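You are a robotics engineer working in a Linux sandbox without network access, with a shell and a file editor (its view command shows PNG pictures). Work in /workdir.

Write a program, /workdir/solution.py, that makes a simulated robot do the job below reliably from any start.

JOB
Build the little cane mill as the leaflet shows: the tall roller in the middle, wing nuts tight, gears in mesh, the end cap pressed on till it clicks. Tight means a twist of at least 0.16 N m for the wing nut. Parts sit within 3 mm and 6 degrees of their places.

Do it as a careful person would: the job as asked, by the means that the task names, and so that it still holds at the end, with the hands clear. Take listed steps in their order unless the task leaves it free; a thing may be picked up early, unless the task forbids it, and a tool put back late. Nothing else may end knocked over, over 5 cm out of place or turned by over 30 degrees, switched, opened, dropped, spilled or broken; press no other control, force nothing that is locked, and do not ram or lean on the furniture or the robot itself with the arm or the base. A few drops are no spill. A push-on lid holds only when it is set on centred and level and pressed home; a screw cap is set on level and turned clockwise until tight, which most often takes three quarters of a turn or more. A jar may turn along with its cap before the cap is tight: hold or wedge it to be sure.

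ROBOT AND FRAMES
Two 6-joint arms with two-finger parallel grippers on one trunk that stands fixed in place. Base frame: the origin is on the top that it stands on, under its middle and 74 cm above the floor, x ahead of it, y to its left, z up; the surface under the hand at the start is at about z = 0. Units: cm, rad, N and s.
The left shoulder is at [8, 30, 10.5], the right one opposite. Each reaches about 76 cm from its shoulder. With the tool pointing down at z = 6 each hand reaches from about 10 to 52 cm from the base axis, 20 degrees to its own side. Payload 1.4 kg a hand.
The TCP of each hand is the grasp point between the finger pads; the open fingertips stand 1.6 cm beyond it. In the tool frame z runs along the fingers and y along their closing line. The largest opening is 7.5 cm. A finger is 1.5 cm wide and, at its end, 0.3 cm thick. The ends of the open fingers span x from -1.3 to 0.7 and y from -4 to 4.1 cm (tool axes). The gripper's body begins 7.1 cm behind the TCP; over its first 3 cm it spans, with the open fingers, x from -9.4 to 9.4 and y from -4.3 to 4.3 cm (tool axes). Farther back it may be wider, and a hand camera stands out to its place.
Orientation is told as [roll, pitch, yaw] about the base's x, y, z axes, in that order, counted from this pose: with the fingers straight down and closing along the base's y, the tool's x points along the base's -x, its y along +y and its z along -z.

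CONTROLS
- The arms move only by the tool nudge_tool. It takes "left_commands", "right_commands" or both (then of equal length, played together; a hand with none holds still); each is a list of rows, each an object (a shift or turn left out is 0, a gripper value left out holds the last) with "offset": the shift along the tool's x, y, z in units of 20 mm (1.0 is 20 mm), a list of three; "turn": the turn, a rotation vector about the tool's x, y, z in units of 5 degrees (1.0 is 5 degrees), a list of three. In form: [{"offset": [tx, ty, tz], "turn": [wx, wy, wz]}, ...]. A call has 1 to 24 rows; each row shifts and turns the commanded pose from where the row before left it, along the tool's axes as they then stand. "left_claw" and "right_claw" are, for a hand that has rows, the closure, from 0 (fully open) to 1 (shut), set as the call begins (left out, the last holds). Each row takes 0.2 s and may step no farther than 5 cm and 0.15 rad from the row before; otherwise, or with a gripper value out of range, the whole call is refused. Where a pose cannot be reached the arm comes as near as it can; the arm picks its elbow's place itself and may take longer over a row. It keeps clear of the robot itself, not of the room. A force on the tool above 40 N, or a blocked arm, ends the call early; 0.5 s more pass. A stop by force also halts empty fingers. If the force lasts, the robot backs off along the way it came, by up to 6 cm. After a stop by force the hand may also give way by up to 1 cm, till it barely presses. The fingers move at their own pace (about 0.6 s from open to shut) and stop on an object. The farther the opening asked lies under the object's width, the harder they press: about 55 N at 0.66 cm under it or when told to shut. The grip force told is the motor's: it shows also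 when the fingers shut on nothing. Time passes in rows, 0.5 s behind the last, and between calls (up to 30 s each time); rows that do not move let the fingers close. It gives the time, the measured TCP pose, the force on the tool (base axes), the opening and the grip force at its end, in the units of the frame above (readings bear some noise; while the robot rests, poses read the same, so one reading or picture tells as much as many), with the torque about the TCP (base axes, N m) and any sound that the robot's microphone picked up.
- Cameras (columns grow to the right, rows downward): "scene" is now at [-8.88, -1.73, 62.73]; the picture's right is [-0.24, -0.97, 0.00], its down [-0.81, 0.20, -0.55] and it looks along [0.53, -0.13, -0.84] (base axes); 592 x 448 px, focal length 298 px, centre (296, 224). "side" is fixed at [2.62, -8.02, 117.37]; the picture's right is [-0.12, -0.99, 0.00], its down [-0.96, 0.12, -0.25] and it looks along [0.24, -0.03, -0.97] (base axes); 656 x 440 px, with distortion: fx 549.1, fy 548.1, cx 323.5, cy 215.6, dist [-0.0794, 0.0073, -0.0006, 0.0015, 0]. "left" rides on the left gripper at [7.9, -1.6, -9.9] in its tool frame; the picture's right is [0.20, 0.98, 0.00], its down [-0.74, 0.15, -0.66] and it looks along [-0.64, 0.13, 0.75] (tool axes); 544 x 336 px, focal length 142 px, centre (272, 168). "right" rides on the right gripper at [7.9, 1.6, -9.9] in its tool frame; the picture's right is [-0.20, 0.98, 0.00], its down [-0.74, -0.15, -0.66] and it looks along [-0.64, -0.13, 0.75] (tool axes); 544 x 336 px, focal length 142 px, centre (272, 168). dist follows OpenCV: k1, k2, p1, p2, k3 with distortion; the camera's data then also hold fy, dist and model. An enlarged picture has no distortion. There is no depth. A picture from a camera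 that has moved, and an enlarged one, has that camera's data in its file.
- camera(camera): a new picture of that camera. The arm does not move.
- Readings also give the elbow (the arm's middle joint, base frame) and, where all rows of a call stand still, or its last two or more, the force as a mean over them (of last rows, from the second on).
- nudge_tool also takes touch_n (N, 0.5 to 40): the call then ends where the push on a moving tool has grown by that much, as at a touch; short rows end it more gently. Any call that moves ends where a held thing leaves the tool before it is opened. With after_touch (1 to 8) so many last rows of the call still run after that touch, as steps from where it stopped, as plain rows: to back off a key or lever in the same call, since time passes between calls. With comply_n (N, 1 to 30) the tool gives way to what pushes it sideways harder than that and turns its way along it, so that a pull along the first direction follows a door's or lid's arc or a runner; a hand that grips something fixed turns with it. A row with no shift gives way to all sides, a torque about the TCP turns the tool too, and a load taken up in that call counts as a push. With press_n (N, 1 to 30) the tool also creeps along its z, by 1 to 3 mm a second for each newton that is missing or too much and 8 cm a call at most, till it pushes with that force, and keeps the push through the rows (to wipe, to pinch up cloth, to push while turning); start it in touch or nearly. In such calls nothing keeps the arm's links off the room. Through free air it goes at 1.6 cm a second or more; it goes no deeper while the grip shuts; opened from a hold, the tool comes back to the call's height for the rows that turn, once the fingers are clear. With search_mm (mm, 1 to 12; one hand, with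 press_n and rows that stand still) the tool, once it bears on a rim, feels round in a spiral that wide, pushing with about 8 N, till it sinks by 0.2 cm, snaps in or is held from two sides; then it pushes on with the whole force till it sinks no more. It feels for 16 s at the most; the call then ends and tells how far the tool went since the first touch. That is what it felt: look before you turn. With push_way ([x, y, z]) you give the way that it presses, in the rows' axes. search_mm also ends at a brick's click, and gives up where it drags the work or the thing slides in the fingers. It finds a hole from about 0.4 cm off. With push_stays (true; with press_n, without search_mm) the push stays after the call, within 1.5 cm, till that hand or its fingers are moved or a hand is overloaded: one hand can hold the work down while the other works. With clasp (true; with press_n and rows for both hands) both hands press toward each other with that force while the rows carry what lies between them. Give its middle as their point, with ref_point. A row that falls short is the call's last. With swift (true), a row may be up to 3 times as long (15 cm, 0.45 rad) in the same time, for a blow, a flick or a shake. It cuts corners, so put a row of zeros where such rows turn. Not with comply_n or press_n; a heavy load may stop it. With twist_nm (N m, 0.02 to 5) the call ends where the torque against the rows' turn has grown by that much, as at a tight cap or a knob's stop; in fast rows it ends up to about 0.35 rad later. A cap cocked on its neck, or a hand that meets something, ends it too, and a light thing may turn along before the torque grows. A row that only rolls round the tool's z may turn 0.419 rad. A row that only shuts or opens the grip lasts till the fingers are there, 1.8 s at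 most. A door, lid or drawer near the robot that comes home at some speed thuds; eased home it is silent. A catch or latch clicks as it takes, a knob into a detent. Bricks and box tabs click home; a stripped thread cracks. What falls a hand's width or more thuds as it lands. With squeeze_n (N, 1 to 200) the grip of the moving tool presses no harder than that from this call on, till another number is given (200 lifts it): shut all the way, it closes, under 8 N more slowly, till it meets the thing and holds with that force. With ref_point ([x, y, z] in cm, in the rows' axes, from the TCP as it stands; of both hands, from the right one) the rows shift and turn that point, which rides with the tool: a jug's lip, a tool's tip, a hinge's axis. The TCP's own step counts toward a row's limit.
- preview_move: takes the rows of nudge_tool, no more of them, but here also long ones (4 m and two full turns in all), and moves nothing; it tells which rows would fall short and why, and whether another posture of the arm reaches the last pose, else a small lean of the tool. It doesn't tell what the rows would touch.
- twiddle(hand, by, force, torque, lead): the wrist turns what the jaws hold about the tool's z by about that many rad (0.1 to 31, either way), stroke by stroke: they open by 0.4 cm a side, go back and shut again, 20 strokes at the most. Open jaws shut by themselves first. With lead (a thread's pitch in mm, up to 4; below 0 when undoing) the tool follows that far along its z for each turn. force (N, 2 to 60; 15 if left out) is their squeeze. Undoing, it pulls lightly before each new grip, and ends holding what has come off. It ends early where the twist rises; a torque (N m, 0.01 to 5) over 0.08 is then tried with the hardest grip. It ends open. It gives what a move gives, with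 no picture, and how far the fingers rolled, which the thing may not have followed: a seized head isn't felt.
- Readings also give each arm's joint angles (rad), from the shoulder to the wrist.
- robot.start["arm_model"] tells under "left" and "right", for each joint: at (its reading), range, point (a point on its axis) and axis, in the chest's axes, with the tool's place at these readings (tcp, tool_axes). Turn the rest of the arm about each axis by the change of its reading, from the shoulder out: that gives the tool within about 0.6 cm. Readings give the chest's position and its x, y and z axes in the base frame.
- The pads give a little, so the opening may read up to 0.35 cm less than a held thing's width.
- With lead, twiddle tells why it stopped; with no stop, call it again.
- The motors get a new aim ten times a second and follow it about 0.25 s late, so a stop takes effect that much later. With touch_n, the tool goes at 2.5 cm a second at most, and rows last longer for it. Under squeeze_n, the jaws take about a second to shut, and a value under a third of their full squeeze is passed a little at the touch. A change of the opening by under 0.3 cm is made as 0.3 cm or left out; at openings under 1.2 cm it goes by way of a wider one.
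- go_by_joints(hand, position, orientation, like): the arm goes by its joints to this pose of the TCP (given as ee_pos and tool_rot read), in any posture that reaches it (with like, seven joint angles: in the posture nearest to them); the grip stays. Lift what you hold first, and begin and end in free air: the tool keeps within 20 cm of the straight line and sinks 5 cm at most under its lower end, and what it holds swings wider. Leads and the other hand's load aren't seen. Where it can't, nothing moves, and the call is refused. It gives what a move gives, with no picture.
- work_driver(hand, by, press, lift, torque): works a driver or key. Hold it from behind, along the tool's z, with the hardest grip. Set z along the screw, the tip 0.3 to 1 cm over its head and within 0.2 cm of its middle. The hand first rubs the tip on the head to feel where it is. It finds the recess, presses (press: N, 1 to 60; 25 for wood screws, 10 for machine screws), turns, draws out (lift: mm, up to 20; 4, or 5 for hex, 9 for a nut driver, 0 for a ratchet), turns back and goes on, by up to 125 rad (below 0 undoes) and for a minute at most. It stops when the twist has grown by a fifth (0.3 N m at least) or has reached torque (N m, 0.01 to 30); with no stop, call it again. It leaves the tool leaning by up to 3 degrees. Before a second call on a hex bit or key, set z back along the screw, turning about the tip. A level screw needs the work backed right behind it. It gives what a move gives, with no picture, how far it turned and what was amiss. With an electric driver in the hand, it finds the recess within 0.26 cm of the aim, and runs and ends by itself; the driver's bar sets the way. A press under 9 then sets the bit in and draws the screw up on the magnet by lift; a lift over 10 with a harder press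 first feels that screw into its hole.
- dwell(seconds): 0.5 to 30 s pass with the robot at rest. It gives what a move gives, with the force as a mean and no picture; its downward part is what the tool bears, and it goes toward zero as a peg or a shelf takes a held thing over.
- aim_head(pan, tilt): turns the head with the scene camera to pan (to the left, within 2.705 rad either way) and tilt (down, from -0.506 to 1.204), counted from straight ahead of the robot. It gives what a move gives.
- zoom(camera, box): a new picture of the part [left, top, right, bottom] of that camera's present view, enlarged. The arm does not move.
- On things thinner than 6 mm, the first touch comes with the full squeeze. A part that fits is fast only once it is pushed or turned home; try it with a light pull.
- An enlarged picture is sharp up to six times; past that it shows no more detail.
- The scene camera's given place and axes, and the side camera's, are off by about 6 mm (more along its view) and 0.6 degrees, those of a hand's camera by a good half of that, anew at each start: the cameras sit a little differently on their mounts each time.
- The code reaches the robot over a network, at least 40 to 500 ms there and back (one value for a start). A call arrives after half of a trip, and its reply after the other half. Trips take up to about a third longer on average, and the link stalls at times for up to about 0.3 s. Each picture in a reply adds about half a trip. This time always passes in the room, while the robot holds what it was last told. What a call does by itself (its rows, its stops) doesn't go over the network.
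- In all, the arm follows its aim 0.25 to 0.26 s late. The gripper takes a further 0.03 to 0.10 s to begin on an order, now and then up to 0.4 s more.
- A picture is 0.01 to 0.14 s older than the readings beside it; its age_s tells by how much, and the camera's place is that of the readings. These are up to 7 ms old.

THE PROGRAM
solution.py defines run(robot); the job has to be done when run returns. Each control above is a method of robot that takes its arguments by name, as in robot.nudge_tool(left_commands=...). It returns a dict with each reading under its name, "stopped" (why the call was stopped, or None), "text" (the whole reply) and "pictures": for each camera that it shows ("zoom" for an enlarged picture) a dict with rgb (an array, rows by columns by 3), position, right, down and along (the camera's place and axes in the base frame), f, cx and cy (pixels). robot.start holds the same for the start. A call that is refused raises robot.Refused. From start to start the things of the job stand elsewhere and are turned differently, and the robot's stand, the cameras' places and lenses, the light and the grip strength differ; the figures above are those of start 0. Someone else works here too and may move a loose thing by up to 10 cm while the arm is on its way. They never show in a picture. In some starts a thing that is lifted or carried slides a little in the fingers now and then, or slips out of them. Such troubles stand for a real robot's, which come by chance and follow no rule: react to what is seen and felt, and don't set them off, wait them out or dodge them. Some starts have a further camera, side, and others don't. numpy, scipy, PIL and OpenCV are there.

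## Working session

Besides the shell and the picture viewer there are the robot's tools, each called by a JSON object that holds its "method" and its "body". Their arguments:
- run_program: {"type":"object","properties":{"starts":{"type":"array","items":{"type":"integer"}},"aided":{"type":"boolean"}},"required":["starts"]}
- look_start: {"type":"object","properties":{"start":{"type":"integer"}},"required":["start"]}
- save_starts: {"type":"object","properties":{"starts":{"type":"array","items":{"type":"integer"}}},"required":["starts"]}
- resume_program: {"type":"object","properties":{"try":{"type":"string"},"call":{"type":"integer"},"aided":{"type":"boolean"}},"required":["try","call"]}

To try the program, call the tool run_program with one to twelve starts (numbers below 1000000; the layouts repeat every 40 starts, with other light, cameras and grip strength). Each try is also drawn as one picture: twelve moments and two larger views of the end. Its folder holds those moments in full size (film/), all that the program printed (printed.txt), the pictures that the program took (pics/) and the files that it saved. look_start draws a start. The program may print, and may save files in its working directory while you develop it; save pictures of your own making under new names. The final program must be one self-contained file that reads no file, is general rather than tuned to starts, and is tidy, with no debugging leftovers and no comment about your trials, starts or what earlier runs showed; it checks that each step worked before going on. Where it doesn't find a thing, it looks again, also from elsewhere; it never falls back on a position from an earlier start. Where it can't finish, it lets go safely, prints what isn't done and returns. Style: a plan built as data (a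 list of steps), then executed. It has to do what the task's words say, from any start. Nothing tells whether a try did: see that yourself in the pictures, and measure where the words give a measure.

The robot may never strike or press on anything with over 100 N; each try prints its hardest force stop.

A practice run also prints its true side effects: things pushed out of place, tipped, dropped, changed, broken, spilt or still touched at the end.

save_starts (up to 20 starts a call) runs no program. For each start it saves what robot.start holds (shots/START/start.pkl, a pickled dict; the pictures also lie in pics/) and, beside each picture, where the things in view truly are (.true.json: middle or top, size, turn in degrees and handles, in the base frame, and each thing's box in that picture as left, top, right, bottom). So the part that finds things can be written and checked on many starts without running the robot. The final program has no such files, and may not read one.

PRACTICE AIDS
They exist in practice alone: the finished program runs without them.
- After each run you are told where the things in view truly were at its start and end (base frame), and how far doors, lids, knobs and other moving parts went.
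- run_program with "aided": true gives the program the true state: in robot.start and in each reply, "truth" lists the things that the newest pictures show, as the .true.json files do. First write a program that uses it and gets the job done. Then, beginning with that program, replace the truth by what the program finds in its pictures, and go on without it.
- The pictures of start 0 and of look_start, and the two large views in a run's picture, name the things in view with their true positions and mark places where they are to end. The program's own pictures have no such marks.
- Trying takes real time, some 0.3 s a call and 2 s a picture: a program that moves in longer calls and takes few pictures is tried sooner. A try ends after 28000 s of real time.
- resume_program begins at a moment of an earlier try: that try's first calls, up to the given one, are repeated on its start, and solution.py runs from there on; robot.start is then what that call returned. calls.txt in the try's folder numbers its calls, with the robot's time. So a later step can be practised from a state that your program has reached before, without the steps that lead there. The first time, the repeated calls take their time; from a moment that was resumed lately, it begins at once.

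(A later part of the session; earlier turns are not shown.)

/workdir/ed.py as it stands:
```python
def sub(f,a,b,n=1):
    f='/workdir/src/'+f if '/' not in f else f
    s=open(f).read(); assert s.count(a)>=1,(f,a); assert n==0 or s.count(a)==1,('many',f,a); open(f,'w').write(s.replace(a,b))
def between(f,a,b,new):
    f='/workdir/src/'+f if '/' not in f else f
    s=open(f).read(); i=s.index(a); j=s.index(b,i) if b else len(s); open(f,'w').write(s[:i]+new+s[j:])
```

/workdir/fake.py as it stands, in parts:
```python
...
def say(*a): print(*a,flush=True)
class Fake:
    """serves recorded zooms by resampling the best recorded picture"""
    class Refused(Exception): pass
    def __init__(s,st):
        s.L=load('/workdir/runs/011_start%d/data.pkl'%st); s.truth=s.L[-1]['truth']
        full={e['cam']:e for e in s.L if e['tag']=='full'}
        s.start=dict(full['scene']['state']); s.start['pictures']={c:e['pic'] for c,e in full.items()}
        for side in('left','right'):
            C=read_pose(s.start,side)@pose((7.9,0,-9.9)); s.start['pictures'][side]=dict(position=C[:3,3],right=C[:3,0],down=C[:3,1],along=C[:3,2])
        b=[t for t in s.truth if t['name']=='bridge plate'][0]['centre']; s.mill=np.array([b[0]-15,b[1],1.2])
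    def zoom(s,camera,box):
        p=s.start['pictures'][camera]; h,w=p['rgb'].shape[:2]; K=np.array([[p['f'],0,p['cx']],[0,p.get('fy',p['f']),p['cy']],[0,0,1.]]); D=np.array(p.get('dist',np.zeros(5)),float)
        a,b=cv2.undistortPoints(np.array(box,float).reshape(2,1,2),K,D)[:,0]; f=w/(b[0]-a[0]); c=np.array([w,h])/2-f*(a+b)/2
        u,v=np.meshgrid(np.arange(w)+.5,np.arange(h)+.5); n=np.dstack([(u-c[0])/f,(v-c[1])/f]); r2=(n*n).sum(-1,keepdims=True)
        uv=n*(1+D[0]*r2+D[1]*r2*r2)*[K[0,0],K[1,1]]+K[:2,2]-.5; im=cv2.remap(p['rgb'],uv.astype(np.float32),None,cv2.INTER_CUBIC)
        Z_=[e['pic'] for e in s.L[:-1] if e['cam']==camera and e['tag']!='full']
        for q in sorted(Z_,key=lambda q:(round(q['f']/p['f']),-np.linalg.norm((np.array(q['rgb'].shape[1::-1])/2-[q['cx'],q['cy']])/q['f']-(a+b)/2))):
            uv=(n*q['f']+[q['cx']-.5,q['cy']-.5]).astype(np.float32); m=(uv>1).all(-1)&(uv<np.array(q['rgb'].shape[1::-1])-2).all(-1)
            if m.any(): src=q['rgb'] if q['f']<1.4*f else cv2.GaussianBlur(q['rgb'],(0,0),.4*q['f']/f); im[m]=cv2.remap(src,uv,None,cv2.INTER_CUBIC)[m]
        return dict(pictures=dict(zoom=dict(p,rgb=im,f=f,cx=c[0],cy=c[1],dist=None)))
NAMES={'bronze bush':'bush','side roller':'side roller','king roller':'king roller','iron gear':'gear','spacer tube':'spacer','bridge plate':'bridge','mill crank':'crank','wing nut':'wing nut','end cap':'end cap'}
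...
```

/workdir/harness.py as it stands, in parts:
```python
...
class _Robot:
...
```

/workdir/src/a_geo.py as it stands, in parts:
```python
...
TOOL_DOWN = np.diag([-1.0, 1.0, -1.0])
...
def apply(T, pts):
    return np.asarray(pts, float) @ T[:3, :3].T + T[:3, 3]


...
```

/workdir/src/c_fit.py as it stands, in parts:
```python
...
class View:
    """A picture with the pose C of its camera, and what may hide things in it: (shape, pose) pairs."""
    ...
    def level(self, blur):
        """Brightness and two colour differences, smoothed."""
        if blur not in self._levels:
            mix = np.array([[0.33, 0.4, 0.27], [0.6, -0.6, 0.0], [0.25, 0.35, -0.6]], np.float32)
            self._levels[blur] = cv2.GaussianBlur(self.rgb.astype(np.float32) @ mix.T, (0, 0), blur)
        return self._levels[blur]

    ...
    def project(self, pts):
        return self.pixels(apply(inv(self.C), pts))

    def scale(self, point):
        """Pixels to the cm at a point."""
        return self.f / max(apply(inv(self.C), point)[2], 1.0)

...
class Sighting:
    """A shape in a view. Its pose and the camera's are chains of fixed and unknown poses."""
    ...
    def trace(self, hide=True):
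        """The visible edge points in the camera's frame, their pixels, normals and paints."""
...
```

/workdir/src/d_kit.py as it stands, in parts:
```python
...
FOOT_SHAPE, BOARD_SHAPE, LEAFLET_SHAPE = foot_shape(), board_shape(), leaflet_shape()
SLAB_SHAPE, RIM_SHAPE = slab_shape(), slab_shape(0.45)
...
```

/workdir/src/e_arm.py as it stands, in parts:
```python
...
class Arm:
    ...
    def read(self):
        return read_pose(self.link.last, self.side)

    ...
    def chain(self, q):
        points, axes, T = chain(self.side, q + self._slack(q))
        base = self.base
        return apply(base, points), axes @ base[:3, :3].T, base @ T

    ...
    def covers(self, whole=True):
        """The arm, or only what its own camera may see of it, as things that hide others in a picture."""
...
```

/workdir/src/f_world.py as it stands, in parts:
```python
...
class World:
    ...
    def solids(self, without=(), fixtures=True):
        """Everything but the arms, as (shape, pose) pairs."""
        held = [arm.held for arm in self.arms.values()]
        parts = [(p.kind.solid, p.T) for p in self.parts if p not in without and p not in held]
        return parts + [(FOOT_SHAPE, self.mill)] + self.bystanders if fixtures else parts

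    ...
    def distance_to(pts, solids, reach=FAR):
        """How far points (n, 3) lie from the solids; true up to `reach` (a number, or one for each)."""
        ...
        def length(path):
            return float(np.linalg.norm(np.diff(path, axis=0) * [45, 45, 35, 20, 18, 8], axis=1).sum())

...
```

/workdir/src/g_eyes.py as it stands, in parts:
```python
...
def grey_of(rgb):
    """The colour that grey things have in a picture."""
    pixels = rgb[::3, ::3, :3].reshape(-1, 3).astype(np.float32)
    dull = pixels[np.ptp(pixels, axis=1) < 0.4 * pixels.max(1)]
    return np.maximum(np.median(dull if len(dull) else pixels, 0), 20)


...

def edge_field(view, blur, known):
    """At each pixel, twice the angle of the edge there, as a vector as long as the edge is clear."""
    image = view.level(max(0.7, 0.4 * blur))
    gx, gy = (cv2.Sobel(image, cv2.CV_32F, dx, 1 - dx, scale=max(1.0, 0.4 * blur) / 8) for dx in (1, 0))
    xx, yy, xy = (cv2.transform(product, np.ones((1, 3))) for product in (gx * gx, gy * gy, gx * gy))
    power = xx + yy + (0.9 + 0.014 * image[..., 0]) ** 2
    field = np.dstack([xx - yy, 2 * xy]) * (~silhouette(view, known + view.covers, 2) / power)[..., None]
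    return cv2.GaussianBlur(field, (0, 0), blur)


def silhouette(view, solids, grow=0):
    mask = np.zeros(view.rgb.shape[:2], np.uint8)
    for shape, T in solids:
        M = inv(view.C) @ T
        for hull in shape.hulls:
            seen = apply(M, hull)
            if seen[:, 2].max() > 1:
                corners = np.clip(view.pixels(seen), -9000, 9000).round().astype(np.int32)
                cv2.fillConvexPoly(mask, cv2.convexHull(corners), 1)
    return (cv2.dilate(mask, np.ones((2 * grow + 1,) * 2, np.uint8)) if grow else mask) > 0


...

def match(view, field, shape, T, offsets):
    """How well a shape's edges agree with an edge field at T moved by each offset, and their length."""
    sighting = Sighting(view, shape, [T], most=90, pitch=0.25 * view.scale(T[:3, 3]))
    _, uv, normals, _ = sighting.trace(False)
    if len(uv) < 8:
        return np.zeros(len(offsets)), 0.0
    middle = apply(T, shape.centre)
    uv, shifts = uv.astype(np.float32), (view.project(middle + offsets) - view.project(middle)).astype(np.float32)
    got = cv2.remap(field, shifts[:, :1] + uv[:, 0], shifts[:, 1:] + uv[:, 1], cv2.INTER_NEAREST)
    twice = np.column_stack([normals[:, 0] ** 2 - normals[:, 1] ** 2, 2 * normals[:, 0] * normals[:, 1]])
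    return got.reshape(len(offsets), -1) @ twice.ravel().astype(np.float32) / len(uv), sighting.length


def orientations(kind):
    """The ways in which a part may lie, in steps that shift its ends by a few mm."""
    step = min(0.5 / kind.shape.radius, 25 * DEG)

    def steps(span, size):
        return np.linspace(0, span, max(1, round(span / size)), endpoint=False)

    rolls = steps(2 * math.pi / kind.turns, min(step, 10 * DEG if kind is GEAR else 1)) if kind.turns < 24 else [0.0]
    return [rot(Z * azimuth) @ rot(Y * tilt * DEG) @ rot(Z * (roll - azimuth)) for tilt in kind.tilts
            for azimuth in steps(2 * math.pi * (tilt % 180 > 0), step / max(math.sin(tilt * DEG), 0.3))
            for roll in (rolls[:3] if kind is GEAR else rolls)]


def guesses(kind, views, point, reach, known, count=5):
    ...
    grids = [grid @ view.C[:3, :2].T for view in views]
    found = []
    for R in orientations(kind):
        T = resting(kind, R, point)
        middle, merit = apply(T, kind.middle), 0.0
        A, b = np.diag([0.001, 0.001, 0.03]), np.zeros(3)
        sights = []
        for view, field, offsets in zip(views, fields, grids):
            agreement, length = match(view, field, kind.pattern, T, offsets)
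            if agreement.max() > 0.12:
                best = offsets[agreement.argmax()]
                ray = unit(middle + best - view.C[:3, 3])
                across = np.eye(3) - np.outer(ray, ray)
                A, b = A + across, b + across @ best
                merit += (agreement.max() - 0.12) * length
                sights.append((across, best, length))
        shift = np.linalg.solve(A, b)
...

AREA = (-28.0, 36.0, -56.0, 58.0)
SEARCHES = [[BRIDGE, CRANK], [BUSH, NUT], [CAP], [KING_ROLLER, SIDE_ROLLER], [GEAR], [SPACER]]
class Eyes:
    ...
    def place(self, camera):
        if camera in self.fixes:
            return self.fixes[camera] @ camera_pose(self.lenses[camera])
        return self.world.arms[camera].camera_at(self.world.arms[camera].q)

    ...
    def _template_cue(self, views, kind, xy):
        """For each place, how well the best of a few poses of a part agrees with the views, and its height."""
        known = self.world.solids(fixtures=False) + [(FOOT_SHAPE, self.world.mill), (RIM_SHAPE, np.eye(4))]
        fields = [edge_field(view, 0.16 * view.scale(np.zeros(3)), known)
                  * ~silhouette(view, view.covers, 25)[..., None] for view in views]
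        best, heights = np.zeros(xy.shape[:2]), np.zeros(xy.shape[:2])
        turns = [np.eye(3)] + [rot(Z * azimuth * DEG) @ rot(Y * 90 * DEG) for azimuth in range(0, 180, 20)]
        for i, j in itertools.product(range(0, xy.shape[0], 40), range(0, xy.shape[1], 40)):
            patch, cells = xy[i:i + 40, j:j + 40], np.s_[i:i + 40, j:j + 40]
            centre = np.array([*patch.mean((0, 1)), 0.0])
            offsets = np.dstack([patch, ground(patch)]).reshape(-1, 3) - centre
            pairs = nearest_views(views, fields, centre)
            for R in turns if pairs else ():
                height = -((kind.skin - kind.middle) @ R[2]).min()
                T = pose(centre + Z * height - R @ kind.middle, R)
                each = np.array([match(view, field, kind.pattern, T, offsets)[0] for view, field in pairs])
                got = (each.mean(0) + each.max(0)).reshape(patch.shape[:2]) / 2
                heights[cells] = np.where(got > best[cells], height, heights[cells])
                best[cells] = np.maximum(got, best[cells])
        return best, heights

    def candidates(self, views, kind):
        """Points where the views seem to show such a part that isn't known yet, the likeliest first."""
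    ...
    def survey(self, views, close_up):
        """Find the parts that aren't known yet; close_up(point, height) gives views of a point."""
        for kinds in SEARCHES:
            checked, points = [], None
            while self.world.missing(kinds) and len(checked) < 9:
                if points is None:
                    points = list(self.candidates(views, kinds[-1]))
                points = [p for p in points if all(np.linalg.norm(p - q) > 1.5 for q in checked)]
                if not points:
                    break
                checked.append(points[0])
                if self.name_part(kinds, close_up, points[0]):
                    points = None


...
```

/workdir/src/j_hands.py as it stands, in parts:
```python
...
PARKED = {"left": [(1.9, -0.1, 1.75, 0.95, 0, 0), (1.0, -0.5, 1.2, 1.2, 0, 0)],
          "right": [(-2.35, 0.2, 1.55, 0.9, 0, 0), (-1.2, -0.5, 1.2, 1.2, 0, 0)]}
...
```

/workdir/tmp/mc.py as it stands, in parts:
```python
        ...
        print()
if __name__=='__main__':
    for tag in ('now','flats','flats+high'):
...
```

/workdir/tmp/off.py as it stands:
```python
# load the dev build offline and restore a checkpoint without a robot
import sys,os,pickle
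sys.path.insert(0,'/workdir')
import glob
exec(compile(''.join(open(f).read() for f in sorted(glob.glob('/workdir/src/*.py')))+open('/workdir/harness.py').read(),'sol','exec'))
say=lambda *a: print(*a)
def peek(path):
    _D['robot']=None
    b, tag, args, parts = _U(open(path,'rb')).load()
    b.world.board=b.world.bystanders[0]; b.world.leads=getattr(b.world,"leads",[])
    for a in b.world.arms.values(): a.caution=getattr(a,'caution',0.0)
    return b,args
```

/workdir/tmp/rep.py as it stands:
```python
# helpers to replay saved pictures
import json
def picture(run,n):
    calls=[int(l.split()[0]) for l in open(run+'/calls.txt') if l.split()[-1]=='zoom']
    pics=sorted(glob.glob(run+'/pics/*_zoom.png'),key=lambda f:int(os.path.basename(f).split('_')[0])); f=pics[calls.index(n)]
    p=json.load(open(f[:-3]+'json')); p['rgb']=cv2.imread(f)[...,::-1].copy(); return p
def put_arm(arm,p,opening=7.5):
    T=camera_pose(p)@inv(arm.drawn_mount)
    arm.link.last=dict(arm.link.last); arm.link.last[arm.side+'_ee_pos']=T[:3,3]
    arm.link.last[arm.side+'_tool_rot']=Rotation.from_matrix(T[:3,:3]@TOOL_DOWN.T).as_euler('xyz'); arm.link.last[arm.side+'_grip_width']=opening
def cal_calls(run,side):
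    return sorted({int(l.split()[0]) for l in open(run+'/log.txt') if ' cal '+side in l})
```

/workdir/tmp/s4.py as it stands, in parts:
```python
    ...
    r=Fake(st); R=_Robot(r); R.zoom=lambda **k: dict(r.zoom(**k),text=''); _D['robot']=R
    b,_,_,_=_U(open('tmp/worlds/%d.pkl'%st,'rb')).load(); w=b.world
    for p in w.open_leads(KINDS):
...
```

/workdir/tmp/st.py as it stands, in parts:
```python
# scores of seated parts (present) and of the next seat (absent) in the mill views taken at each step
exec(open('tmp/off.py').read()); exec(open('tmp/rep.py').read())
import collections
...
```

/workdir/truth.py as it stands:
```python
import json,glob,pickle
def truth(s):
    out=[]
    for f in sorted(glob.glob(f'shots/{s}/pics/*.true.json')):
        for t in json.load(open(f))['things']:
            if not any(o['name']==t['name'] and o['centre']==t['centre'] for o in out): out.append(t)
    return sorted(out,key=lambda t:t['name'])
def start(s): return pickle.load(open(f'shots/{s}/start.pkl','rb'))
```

View /workdir/tmp/a.png

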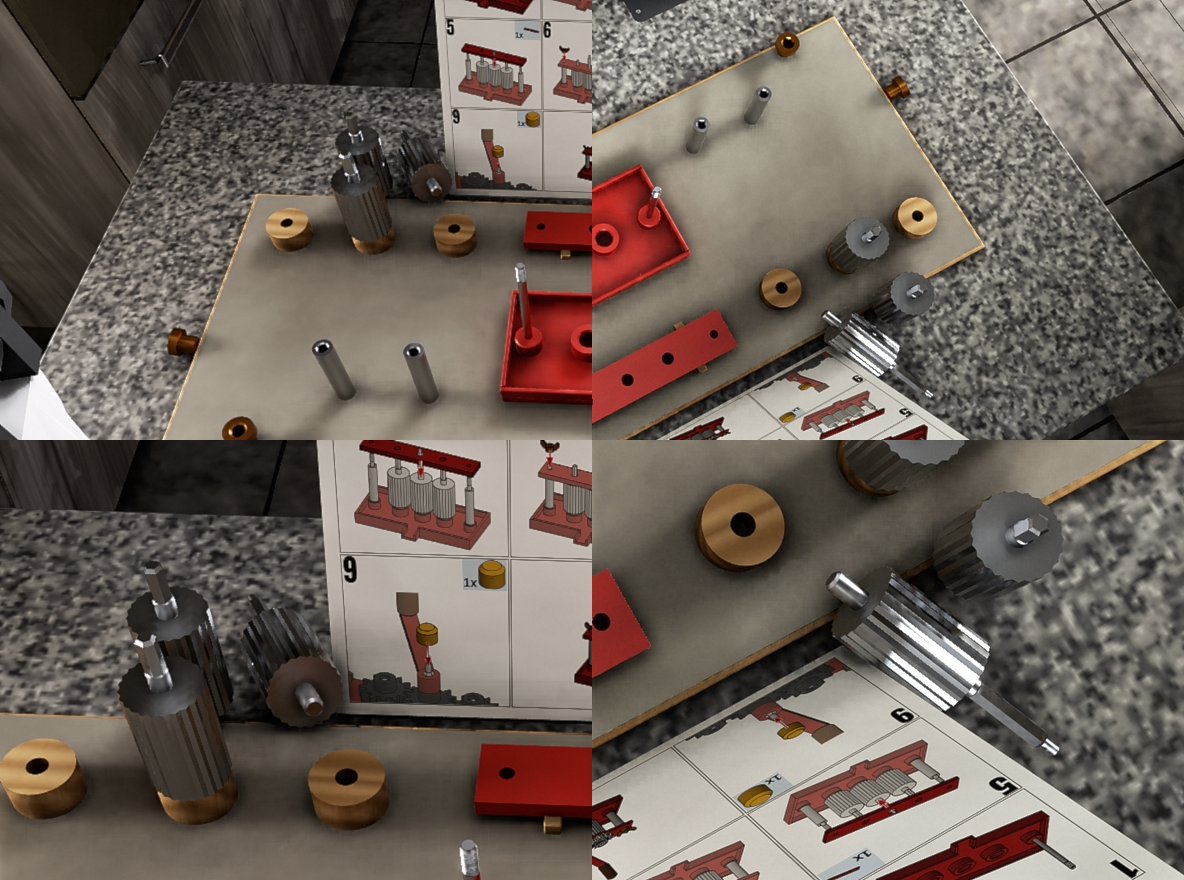

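```bash
cd /workdir && export OMP_NUM_THREADS=1 OPENBLAS_NUM_THREADS=1; cat > tmp/cb.py <<'E'
# rank of the true parts among the candidates, on recorded tiles.  cb.py kind runs...
exec(open('tmp/off.py').read()); exec(open('tmp/rep.py').read())
from truth import truth
say=lambda *a:None
src=open('fake.py').read(); exec(src[src.index('class Fake'):])
def load(path):
    L=pickle.load(open(path,'rb'))
    for e in L:
        if 'pic' in e and e['pic']['rgb'].ndim<3: e['pic']['rgb']=cv2.imdecode(e['pic']['rgb'],1)
    return L
def setup(run):
    st=int(run.split('start')[1]); T=truth(st%40); br=[t for t in T if t['name']=='bridge plate'][0]['centre']; mill=np.array([br[0]-15,br[1],1.2])
    if '011' in run:
        b,_=peek('tmp/worlds/%d.pkl'%st); r=Fake(st); R=_Robot(r); R.zoom=lambda **k: dict(r.zoom(**k),text=''); b.link.robot=R; tiles=b.eyes.tiles()
    else:
        b,_=peek(sorted(glob.glob(run+'/ck/*.pkl'))[0]); e=b.eyes
        for a in b.world.arms.values():
            Tq=chain(a.side,np.array(PARKED[a.side][0]))[2]; b.link.last=dict(b.link.last); b.link.last[a.side+'_ee_pos']=Tq[:3,3]; b.link.last[a.side+'_tool_rot']=Rotation.from_matrix(Tq[:3,:3]@TOOL_DOWN.T).as_euler('xyz')
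        cov=[c for a in b.world.arms.values() for c in a.covers()]
        tiles=[View(p,e.place(c),c,cov,grey_of(p['rgb'])) for p,c in ((picture(run,12+i),list(e.fixes)[i%2]) for i in range(12))]
    return b,tiles,[(NAMES[t['name']],np.array(t['centre'])-mill,t['tilt']) for t in T if t['name'] in NAMES]
def bench(run,group,cams):
    b,tiles,T=setup(run); w=b.world; kinds=SEARCHES[group]; names=[k.name for k in kinds]
    good=[p for p in w.parts if any(n==p.kind.name or 'roller' in n and 'roller' in p.kind.name for n,c,_ in T if np.linalg.norm(c-p.middle)<2.2)]
    out=[]
    for cam in cams:
        views=[v for v in tiles if v.camera in cam]
        w.parts=[p for p in good if any(p.kind in g for g in SEARCHES[:group])]; left=[t for t in T if t[0] in names]; wasted=[]; seq=[]
        while left:
            C=[c for c in b.eyes.candidates(views,kinds[-1]) if all(np.linalg.norm(c-q)>1.5 for q in wasted)]
            reach=1.2+.25*max(k.shape.radius for k in kinds)
            hit=next(((i,t) for i,c in enumerate(C) for t in left if np.linalg.norm((c-t[1])[:2])<reach),None)
            if hit is None: seq.append('MISS%s'%[(t[1].round(0),t[2]) for t in left]); break
            wasted+=C[:hit[0]]; seq.append(hit[0]); left=[t for t in left if t is not hit[1]]
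            w.parts+=[p for p in good if p.kind in kinds and np.linalg.norm(p.middle-hit[1][1])<2.2]; wasted.append(C[hit[0]])
        out.append(seq)
    print(run[5:],*out,flush=True)
if __name__=='__main__':
    for run in sys.argv[2:]: bench(run,int(sys.argv[1]),[('scene','side'),('scene',)])
E
cat > cb.sh <<'E'
#!/bin/bash
export OMP_NUM_THREADS=1 OPENBLAS_NUM_THREADS=1
python3 tmp/cb.py $1 runs/042_* runs/041_start8[0-2] runs/041_start1* > tmp/o1.txt 2>&1 &
python3 tmp/cb.py $1 runs/041_start8[39] runs/011_start* > tmp/o2.txt 2>&1; wait; cat tmp/o1.txt tmp/o2.txt
E
chmod +x cb.sh; time ./cb.sh 3
```

```text
042_start124 [1, 0, 0] [0, 0, 0]
042_start125 [0, 0, 0] [0, 0, 0]
042_start126 [0, 0, 0] [0, 0, 1]
042_start131 [0, 0, 0] [0, 0, 0]
042_start133 [0, 0, 0] [0, 4, 2]
042_start135 [0, 0, 0] [0, 1, 1]
042_start138 [0, 4, 7] [0, 2, 19]
042_start158 [0, 0, 0] [0, 1, 0]
041_start80 [0, 1, 1] [0, 0, 1]
041_start81 [0, 0, 0] [0, 0, 0]
041_start82 [0, 0, 0] [1, 0, 0]
041_start106 [0, 0, 0] [0, 0, 0]
041_start110 [0, 0, 0] [0, 0, 2]
041_start117 [0, 0, 1] [0, 1, 7]
041_start83 [0, 0, 0] [0, 0, 0]
041_start89 [0, 0, 0] [0, 0, 4]
Traceback (most recent call last):
  File "/workdir/tmp/cb.py", line 39, in <module>
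    for run in sys.argv[2:]: bench(run,int(sys.argv[1]),[('scene','side'),('scene',)])
                             ~~~~~^^^^^^^^^^^^^^^^^^^^^^^^^^^^^^^^^^^^^^^^^^^^^^^^^^^^
  File "/workdir/tmp/cb.py", line 23, in bench
    b,tiles,T=setup(run); w=b.world; kinds=SEARCHES[group]; names=[k.name for k in kinds]
              ~~~~~^^^^^
  File "/workdir/tmp/cb.py", line 14, in setup
    b,_=peek('tmp/worlds/%d.pkl'%st); r=Fake(st); R=_Robot(r); R.zoom=lambda **k: dict(r.zoom(**k),text=''); b.link.robot=R; tiles=b.eyes.tiles()
        ~~~~^^^^^^^^^^^^^^^^^^^^^^^^
  File "<string>", line 9, in peek
FileNotFoundError: [Errno 2] No such file or directory: 'tmp/worlds/40.pkl'
real	1m59.527s
user	2m27.392s
sys	0m12.492s
```

```bash
cd /workdir && export OMP_NUM_THREADS=1 OPENBLAS_NUM_THREADS=1; python3 - <<'E'
from ed import *
between('g_eyes.py','def edge_field','def silhouette','''def edge_field(view, blur, known, margin=2):
    """At each pixel, twice the angle of the edge there, as a vector as long as the edge is clear,
    and whether anything but the known solids may show there."""
    image = view.level(max(0.7, 0.4 * blur))
    gx, gy = (cv2.Sobel(image, cv2.CV_32F, dx, 1 - dx, scale=max(1.0, 0.4 * blur) / 8) for dx in (1, 0))
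    xx, yy, xy = (cv2.transform(product, np.ones((1, 3))) for product in (gx * gx, gy * gy, gx * gy))
    power = xx + yy + (0.9 + 0.014 * image[..., 0]) ** 2
    shows = ~silhouette(view, known, 2) & ~silhouette(view, view.covers, margin)
    return cv2.GaussianBlur(np.dstack([xx - yy, 2 * xy, power]) * (shows / power)[..., None], (0, 0), blur)


''')
between('g_eyes.py','def match','def orientations','''def match(view, field, shape, T, offsets):
    """How well a shape's edges agree with an edge field at T moved by each offset, the share of them that may show,
    and their length."""
    sighting = Sighting(view, shape, [T], most=90, pitch=0.25 * view.scale(T[:3, 3]))
    _, uv, normals, _ = sighting.trace(False)
    if len(uv) < 8:
        return np.zeros(len(offsets)), np.zeros(len(offsets)), 0.0
    middle = apply(T, shape.centre)
    uv, shifts = uv.astype(np.float32), (view.project(middle + offsets) - view.project(middle)).astype(np.float32)
    got = cv2.remap(field, shifts[:, :1] + uv[:, 0], shifts[:, 1:] + uv[:, 1], cv2.INTER_NEAREST)
    weights = np.zeros((len(uv), 3, 2), np.float32)
    weights[:, 0, 0], weights[:, 1, 0], weights[:, 2, 1] = normals[:, 0] ** 2 - normals[:, 1] ** 2, 2 * normals.prod(1), 1
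    return *(got.reshape(len(offsets), -1) @ weights.reshape(-1, 2) / len(uv)).T, sighting.length


''')
sub('g_eyes.py',"agreement, length = match(","agreement, _, length = match(")
between('g_eyes.py','        known = self.world.solids(fixtures=False) + [(FOOT_SHAPE, self.world.mill), (RIM','        best, heights = np.zeros','''        solids = self.world.solids()
        fields = [edge_field(view, 0.16 * view.scale(np.zeros(3)), solids + [(RIM_SHAPE, np.eye(4))], 25) for view in views]
        girth = kind.shape.half[0]
''')
between('g_eyes.py','                each = np.array([match','                heights[cells] =','''                agreement, share = np.transpose([match(view, field, kind.pattern, T, offsets)[:2] for view, field in pairs], (1, 0, 2))
                each = agreement / np.maximum(share, LEAST_SHARE) ** POW
                core = apply(T, kind.middle + np.outer((-1, 1), Z) * (3.0 - girth))[:, None] + offsets
                fits = World.distance_to(core.reshape(-1, 3), solids).reshape(2, -1).min(0) > girth - 0.8
                got = (fits * (each.mean(0) + each.max(0)) / 2).reshape(patch.shape[:2])
''')
sub('g_eyes.py','AREA = (','LEAST_SHARE, POW = 0.3, float(__import__("os").environ.get("POW", 0.5))\nAREA = (')
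E
sed -i 's#runs/011_start\*#runs/011_start{44,45,46,51,53,56,58,65,74,78}#' cb.sh; sed -i 's#runs/042_\* runs/041_start8\[0-2\] runs/041_start1\*#runs/042_* runs/041_start8[0-2] runs/041_start1[01]*#' cb.sh; time ./cb.sh 3 | grep -v '\[0, 0, 0\] \[0, 0, 0\]'
```

```text
042_start124 [0, 1, 4] [0, 0, 4]
042_start125 [0, 0, 3] [0, 0, 14]
042_start126 [0, 0, 'MISS[(array([20., 10.,  2.]), 90)]'] [0, 0, 'MISS[(array([20., 10.,  2.]), 90)]']
042_start133 [0, 0, 2] [0, 1, 126]
042_start135 [0, 2, 4] [0, 64, 5]
042_start138 [0, 3, 1] [1, 6, 23]
042_start158 [0, 0, 0] [0, 2, 1]
041_start80 [0, 0, 0] [0, 0, 'MISS[(array([14., 20.,  8.]), 0)]']
041_start81 [0, 0, 8] [0, 2, 53]
041_start82 [0, 1, 0] [1, 6, 19]
041_start106 [0, 0, 2] [0, 0, 29]
041_start110 [1, 0, 4] [1, 0, 18]
041_start117 [1, 1, 1] [0, 3, 'MISS[(array([14., 20.,  8.]), 0)]']
041_start83 [0, 0, 3] [0, 0, 'MISS[(array([14., 20.,  8.]), 0)]']
041_start89 [0, 0, 4] [0, 2, 'MISS[(array([14., 20.,  8.]), 0)]']
011_start44 [0, 0, 1] [0, 0, 1]
011_start45 [0, 0, 2] [0, 0, 2]
011_start46 [0, 0, 'MISS[(array([20., 10.,  2.]), 90)]'] [0, 0, 'MISS[(array([20., 10.,  2.]), 90)]']
011_start53 [0, 0, 4] [0, 0, 25]
011_start56 [0, 0, 1] [0, 0, 0]
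011_start58 [1, 0, 2] [0, 1, 15]
011_start65 [0, 0, 0] [2, 7, 25]
011_start74 [0, 0, 0] [0, 0, 8]
011_start78 [0, 0, 0] [0, 0, 1]
real	3m38.235s
user	6m36.191s
sys	0m3.348s
```

```bash
cd /workdir && export OMP_NUM_THREADS=1 OPENBLAS_NUM_THREADS=1; python3 - <<'E'
from ed import *
sub('g_eyes.py','''        solids = self.world.solids()
        fields = [edge_field(view, 0.16 * view.scale(np.zeros(3)), solids + [(RIM_SHAPE, np.eye(4))], 25) for view in views]
''','''        solids = self.world.solids()
        known = self.world.solids(fixtures=False) + [(FOOT_SHAPE, self.world.mill), (RIM_SHAPE, np.eye(4))]
        fields = [edge_field(view, 0.16 * view.scale(np.zeros(3)), known, 25) for view in views]
''')
E
for p in 0 0.5; do echo POW $p; POW=$p ./cb.sh 3 | grep -v '\[0, 0, 0\] \[0, 0, 0\]'; done
```

```text
POW 0
042_start124 [1, 0, 0] [0, 0, 0]
042_start126 [0, 0, 0] [0, 0, 45]
042_start133 [0, 0, 0] [0, 3, 2]
042_start135 [0, 0, 0] [0, 1, 2]
042_start138 [0, 2, 7] [0, 1, 12]
042_start158 [0, 0, 0] [0, 1, 0]
041_start80 [0, 1, 1] [0, 0, 0]
041_start82 [0, 0, 0] [1, 0, 1]
041_start110 [0, 0, 0] [0, 0, 2]
041_start117 [0, 0, 1] [0, 0, 8]
041_start89 [0, 0, 0] [0, 0, 4]
011_start44 [0, 0, 2] [0, 0, 0]
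011_start45 [0, 0, 2] [0, 0, 0]
011_start46 [0, 1, 0] [0, 1, 'MISS[(array([20., 10.,  2.]), 90)]']
011_start53 [0, 0, 0] [0, 0, 2]
011_start56 [0, 0, 1] [0, 0, 0]
011_start58 [0, 1, 1] [0, 0, 7]
011_start65 [0, 0, 0] [0, 2, 3]
011_start74 [0, 0, 0] [0, 0, 2]
POW 0.5
042_start124 [0, 1, 1] [0, 0, 0]
042_start125 [0, 0, 0] [0, 0, 1]
042_start126 [0, 0, 0] [0, 0, 11]
042_start133 [0, 0, 0] [0, 1, 2]
042_start135 [0, 0, 0] [0, 1, 1]
042_start138 [0, 1, 4] [2, 1, 0]
042_start158 [0, 0, 0] [0, 2, 1]
041_start80 [0, 0, 1] [0, 0, 0]
041_start81 [0, 0, 1] [0, 2, 0]
041_start82 [0, 0, 0] [0, 1, 0]
041_start110 [1, 0, 0] [1, 0, 1]
041_start117 [0, 0, 1] [0, 2, 0]
041_start89 [0, 0, 0] [0, 2, 1]
011_start44 [0, 0, 2] [0, 0, 0]
011_start46 [0, 0, 1] [0, 0, 4]
011_start56 [0, 0, 1] [0, 0, 0]
011_start58 [0, 0, 1] [0, 1, 1]
011_start65 [0, 0, 0] [0, 3, 7]
```

```bash
cd /workdir && export OMP_NUM_THREADS=1 OPENBLAS_NUM_THREADS=1; python3 - <<'E'
from ed import *
sub('g_eyes.py','girth - 0.8','girth - 1.2')
sub('g_eyes.py','LEAST_SHARE, POW = 0.3, float(__import__("os").environ.get("POW", 0.5))\n','')
sub('g_eyes.py','agreement / np.maximum(share, LEAST_SHARE) ** POW','agreement / np.sqrt(np.maximum(share, 0.3))')
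sub('g_eyes.py','len(checked) < 9','len(checked) < 13')
sub('tmp/cb.py',"wasted+=C[:hit[0]];","wasted+=C[:hit[0]]; seq+=[tuple(c.round(0).tolist()) for c in C[:min(hit[0],4)]] if hit[0]>2 else [];")
E
./cb.sh 3 | grep -v '\[[01], [01], [01]\] \[[01], [01], [01]\]'
```

```text
042_start133 [0, 0, 0] [0, 2, 1]
042_start135 [0, 0, 0] [0, 1, 2]
042_start138 [0, 1, (-1.0, -27.0, 6.0), (21.0, 5.0, 1.0), (13.0, -26.0, 6.0), (2.0, -21.0, 2.0), 7] [(-8.0, -5.0, 2.0), (-4.0, 11.0, 3.0), (-8.0, 4.0, 2.0), (25.0, -30.0, 1.0), 4, (-8.0, 6.0, 2.0), (1.0, -18.0, 2.0), (6.0, 5.0, 3.0), (6.0, -2.0, 3.0), 4, 1]
042_start158 [0, 0, 0] [0, 2, (6.0, 6.0, 3.0), (-6.0, 17.0, 6.0), (-7.0, -4.0, 2.0), 3]
041_start80 [0, 0, (15.0, 28.0, 6.0), (3.0, -25.0, 2.0), (3.0, -22.0, 2.0), 3] [0, 2, 0]
041_start82 [0, 0, 0] [0, 2, 0]
041_start110 [1, 0, 0] [1, 0, 2]
041_start117 [0, 0, 1] [0, (-3.0, 11.0, 7.0), (-6.0, 11.0, 7.0), (-7.0, -4.0, 2.0), 3, (23.0, -29.0, 1.0), (6.0, -1.0, 3.0), (6.0, 2.0, 3.0), (6.0, 7.0, 3.0), 7]
041_start89 [0, 0, 1] [0, 2, 2]
011_start44 [0, 0, 2] [0, 0, 0]
011_start46 [0, 1, 1] [0, 0, (-3.0, 12.0, 3.0), (24.0, -29.0, 1.0), (-6.0, 12.0, 7.0), 3]
011_start58 [0, 0, 1] [0, 2, (18.0, 17.0, 2.0), (7.0, 4.0, 2.0), (6.0, -5.0, 3.0), 3]
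011_start65 [0, 0, 1] [0, (-3.0, 12.0, 3.0), (-6.0, 12.0, 7.0), (-5.0, 17.0, 6.0), (-8.0, 11.0, 2.0), 4, (-12.0, -2.0, 2.0), (-8.0, -4.0, 2.0), (23.0, -30.0, 1.0), (-8.0, -6.0, 2.0), 10]
```

```bash
cd /workdir && for g in 1 2 4 5; do echo group $g; ./cb.sh $g | grep 'MISS\|(\|Error' | cut -c1-250; done
```

```text
group 1
042_start126 [0, 0, 0, 0, 0] [0, 0, 0, 0, 'MISS[(array([-15., -41.,  -0.]), 125)]']
041_start106 [0, 1, 0, 0, 'MISS[(array([ 2., 43.,  1.]), 0)]'] [0, 0, 1, 0, 'MISS[(array([ 2., 43.,  1.]), 0)]']
041_start117 [0, 0, 0, 0, 0] [0, 0, 0, 1, 'MISS[(array([ 2., 43.,  1.]), 0)]']
041_start83 [0, 0, 0, 0, 0] [0, 0, 0, 0, (26.0, 29.0, 0.0), (13.0, 41.0, 1.0), (19.0, 44.0, 0.0), 3]
011_start46 [0, 0, 0, 0, 0] [0, 0, 0, 2, 'MISS[(array([-15., -41.,  -0.]), 125)]']
011_start51 [0, 0, 0, 0, 0] [0, 0, 0, 0, 'MISS[(array([-10., -40.,   1.]), 0)]']
011_start53 [0, 0, 0, 0, 1] [0, 0, 0, 'MISS[(array([-16., -23.,  -0.]), 90), (array([ -9., -34.,   1.]), 0)]']
011_start65 [0, 0, 1, 0, 'MISS[(array([20., 35.,  1.]), 0)]'] [0, 0, 1, 'MISS[(array([20., 35.,  1.]), 0), (array([-14., -37.,   0.]), 50)]']
011_start74 [0, 0, 0, 1, 'MISS[(array([-16., -35.,  -0.]), 90)]'] [0, 0, 0, 0, 'MISS[(array([-16., -35.,  -0.]), 90)]']
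011_start78 [0, 0, 0, 0, 0] [0, 0, 0, 'MISS[(array([ -9., -22.,   1.]), 0), (array([ -8., -33.,   1.]), 0)]']
group 2
042_start125 [0] ['MISS[(array([-16., -36.,  -0.]), 180)]']
041_start80 [0] ['MISS[(array([-15., -33.,  -0.]), 0)]']
011_start45 [0] ['MISS[(array([-16., -36.,  -0.]), 180)]']
011_start46 [2] ['MISS[(array([ -4., -46.,  -0.]), 0)]']
011_start53 [(25.0, -29.0, 0.0), (24.0, -32.0, 0.0), (34.0, -31.0, 0.0), 3] ['MISS[(array([ -5., -41.,   1.]), 0)]']
011_start65 [0] ['MISS[(array([ -6., -45.,   0.]), 43)]']
011_start74 [0] ['MISS[(array([ -6., -40.,   1.]), 0)]']
011_start78 [0] ['MISS[(array([ -8., -46.,  -0.]), 90)]']
group 4
042_start133 [0, 0, 2] [0, 0, 'MISS[(array([ 14., -42.,   1.]), 0)]']
042_start138 [0, 1, 2] [0, 2, 'MISS[(array([  6., -42.,   1.]), 0)]']
041_start80 [0, 1, 2] [0, 0, 'MISS[(array([ 17., -43.,   1.]), 0)]']
041_start81 [0, 0, 1] [0, 0, 'MISS[(array([ 15., -42.,   1.]), 0)]']
041_start110 [1, 0, 'MISS[(array([ 17., -43.,   1.]), 0)]'] [0, 1, 0]
041_start83 [0, 0, 2] [0, 0, 'MISS[(array([ 15., -43.,   1.]), 0)]']
011_start46 [0, 0, 1] [0, 2, 'MISS[(array([ 17., -19.,   1.]), 0)]']
011_start53 [0, 1, 'MISS[(array([ 14., -42.,   1.]), 0)]'] ['MISS[(array([ 18., -21.,   1.]), 0), (array([  6., -48.,   0.]), 0), (array([ 14., -42.,   1.]), 0)]']
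011_start58 [1, 0, 0] [1, 0, 'MISS[(array([  6., -42.,   1.]), 0)]']
011_start65 [0, 1, (22.0, 19.0, 0.0), (9.0, 31.0, 1.0), (22.0, 7.0, 0.0), 3] [0, 'MISS[(array([ 10., -18.,   1.]), 0), (array([  3., -41.,   1.]), 0)]']
011_start74 [0, 0, 1] [0, 0, 'MISS[(array([  7., -42.,   1.]), 0)]']
011_start78 [0, 0, 1] [0, 1, 'MISS[(array([  8., -47.,   1.]), 12)]']
group 5
042_start125 [0, 0] [0, (-5.0, 13.0, 5.0), (3.0, -31.0, 1.0), (-3.0, 13.0, 5.0), (-7.0, 5.0, 1.0), 4]
042_start133 [0, 2] [0, (19.0, 14.0, 1.0), (-6.0, 23.0, 1.0), (-17.0, 58.0, -0.0), 3]
042_start135 [0, 1] [0, (-6.0, 13.0, 5.0), (-2.0, 13.0, 5.0), (23.0, -33.0, -0.0), (-8.0, -5.0, 1.0), 9]
041_start110 [0, (-2.0, 13.0, 5.0), (-6.0, 13.0, 5.0), (5.0, -26.0, 1.0), (11.0, 20.0, 1.0), 11] [0, (-2.0, 13.0, 5.0), (-6.0, 13.0, 5.0), (-7.0, -5.0, 1.0), (11.0, 20.0, 1.0), 7]
041_start83 [0, 1] [0, (-3.0, 13.0, 5.0), (-6.0, 13.0, 5.0), (-6.0, 17.0, 1.0), (-7.0, -5.0, 1.0), 4]
011_start45 [0, 0] [0, (-3.0, 29.0, 1.0), (13.0, 35.0, 1.0), (4.0, 27.0, 1.0), (2.0, 36.0, 1.0), 6]
011_start46 [0, 0] [0, (26.0, -33.0, -0.0), (-8.0, -6.0, 1.0), (-5.0, 13.0, 4.0), (3.0, -28.0, 1.0), 6]
011_start51 [0, (-1.0, 13.0, 5.0), (13.0, 12.0, 4.0), (-6.0, 17.0, 1.0), 3] [0, 2]
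011_start53 [0, 0] [0, (4.0, -28.0, 1.0), (-6.0, 23.0, 1.0), (25.0, -33.0, -0.0), (6.0, 35.0, 1.0), 8]
011_start65 [0, 0] [0, (-8.0, 11.0, 1.0), (-8.0, -5.0, 1.0), (21.0, -15.0, -0.0), (-8.0, 2.0, 1.0), 10]
```

```bash
cd /workdir && ls && wc -l src/*.py
```

```text
build.py
cb.sh
dev.py
ed.py
exp
fake.py
harness.py
lg.sh
lib.py
mont.py
pics
runs
shots
solution.py
src
start0
tmp
truth.py
   181 src/a_geo.py
   156 src/b_shape.py
   264 src/c_fit.py
   287 src/d_kit.py
   282 src/e_arm.py
   185 src/f_world.py
   395 src/g_eyes.py
   274 src/h_plan.py
    40 src/i_steps.py
   417 src/j_hands.py
   303 src/k_build.py
  2784 total
```

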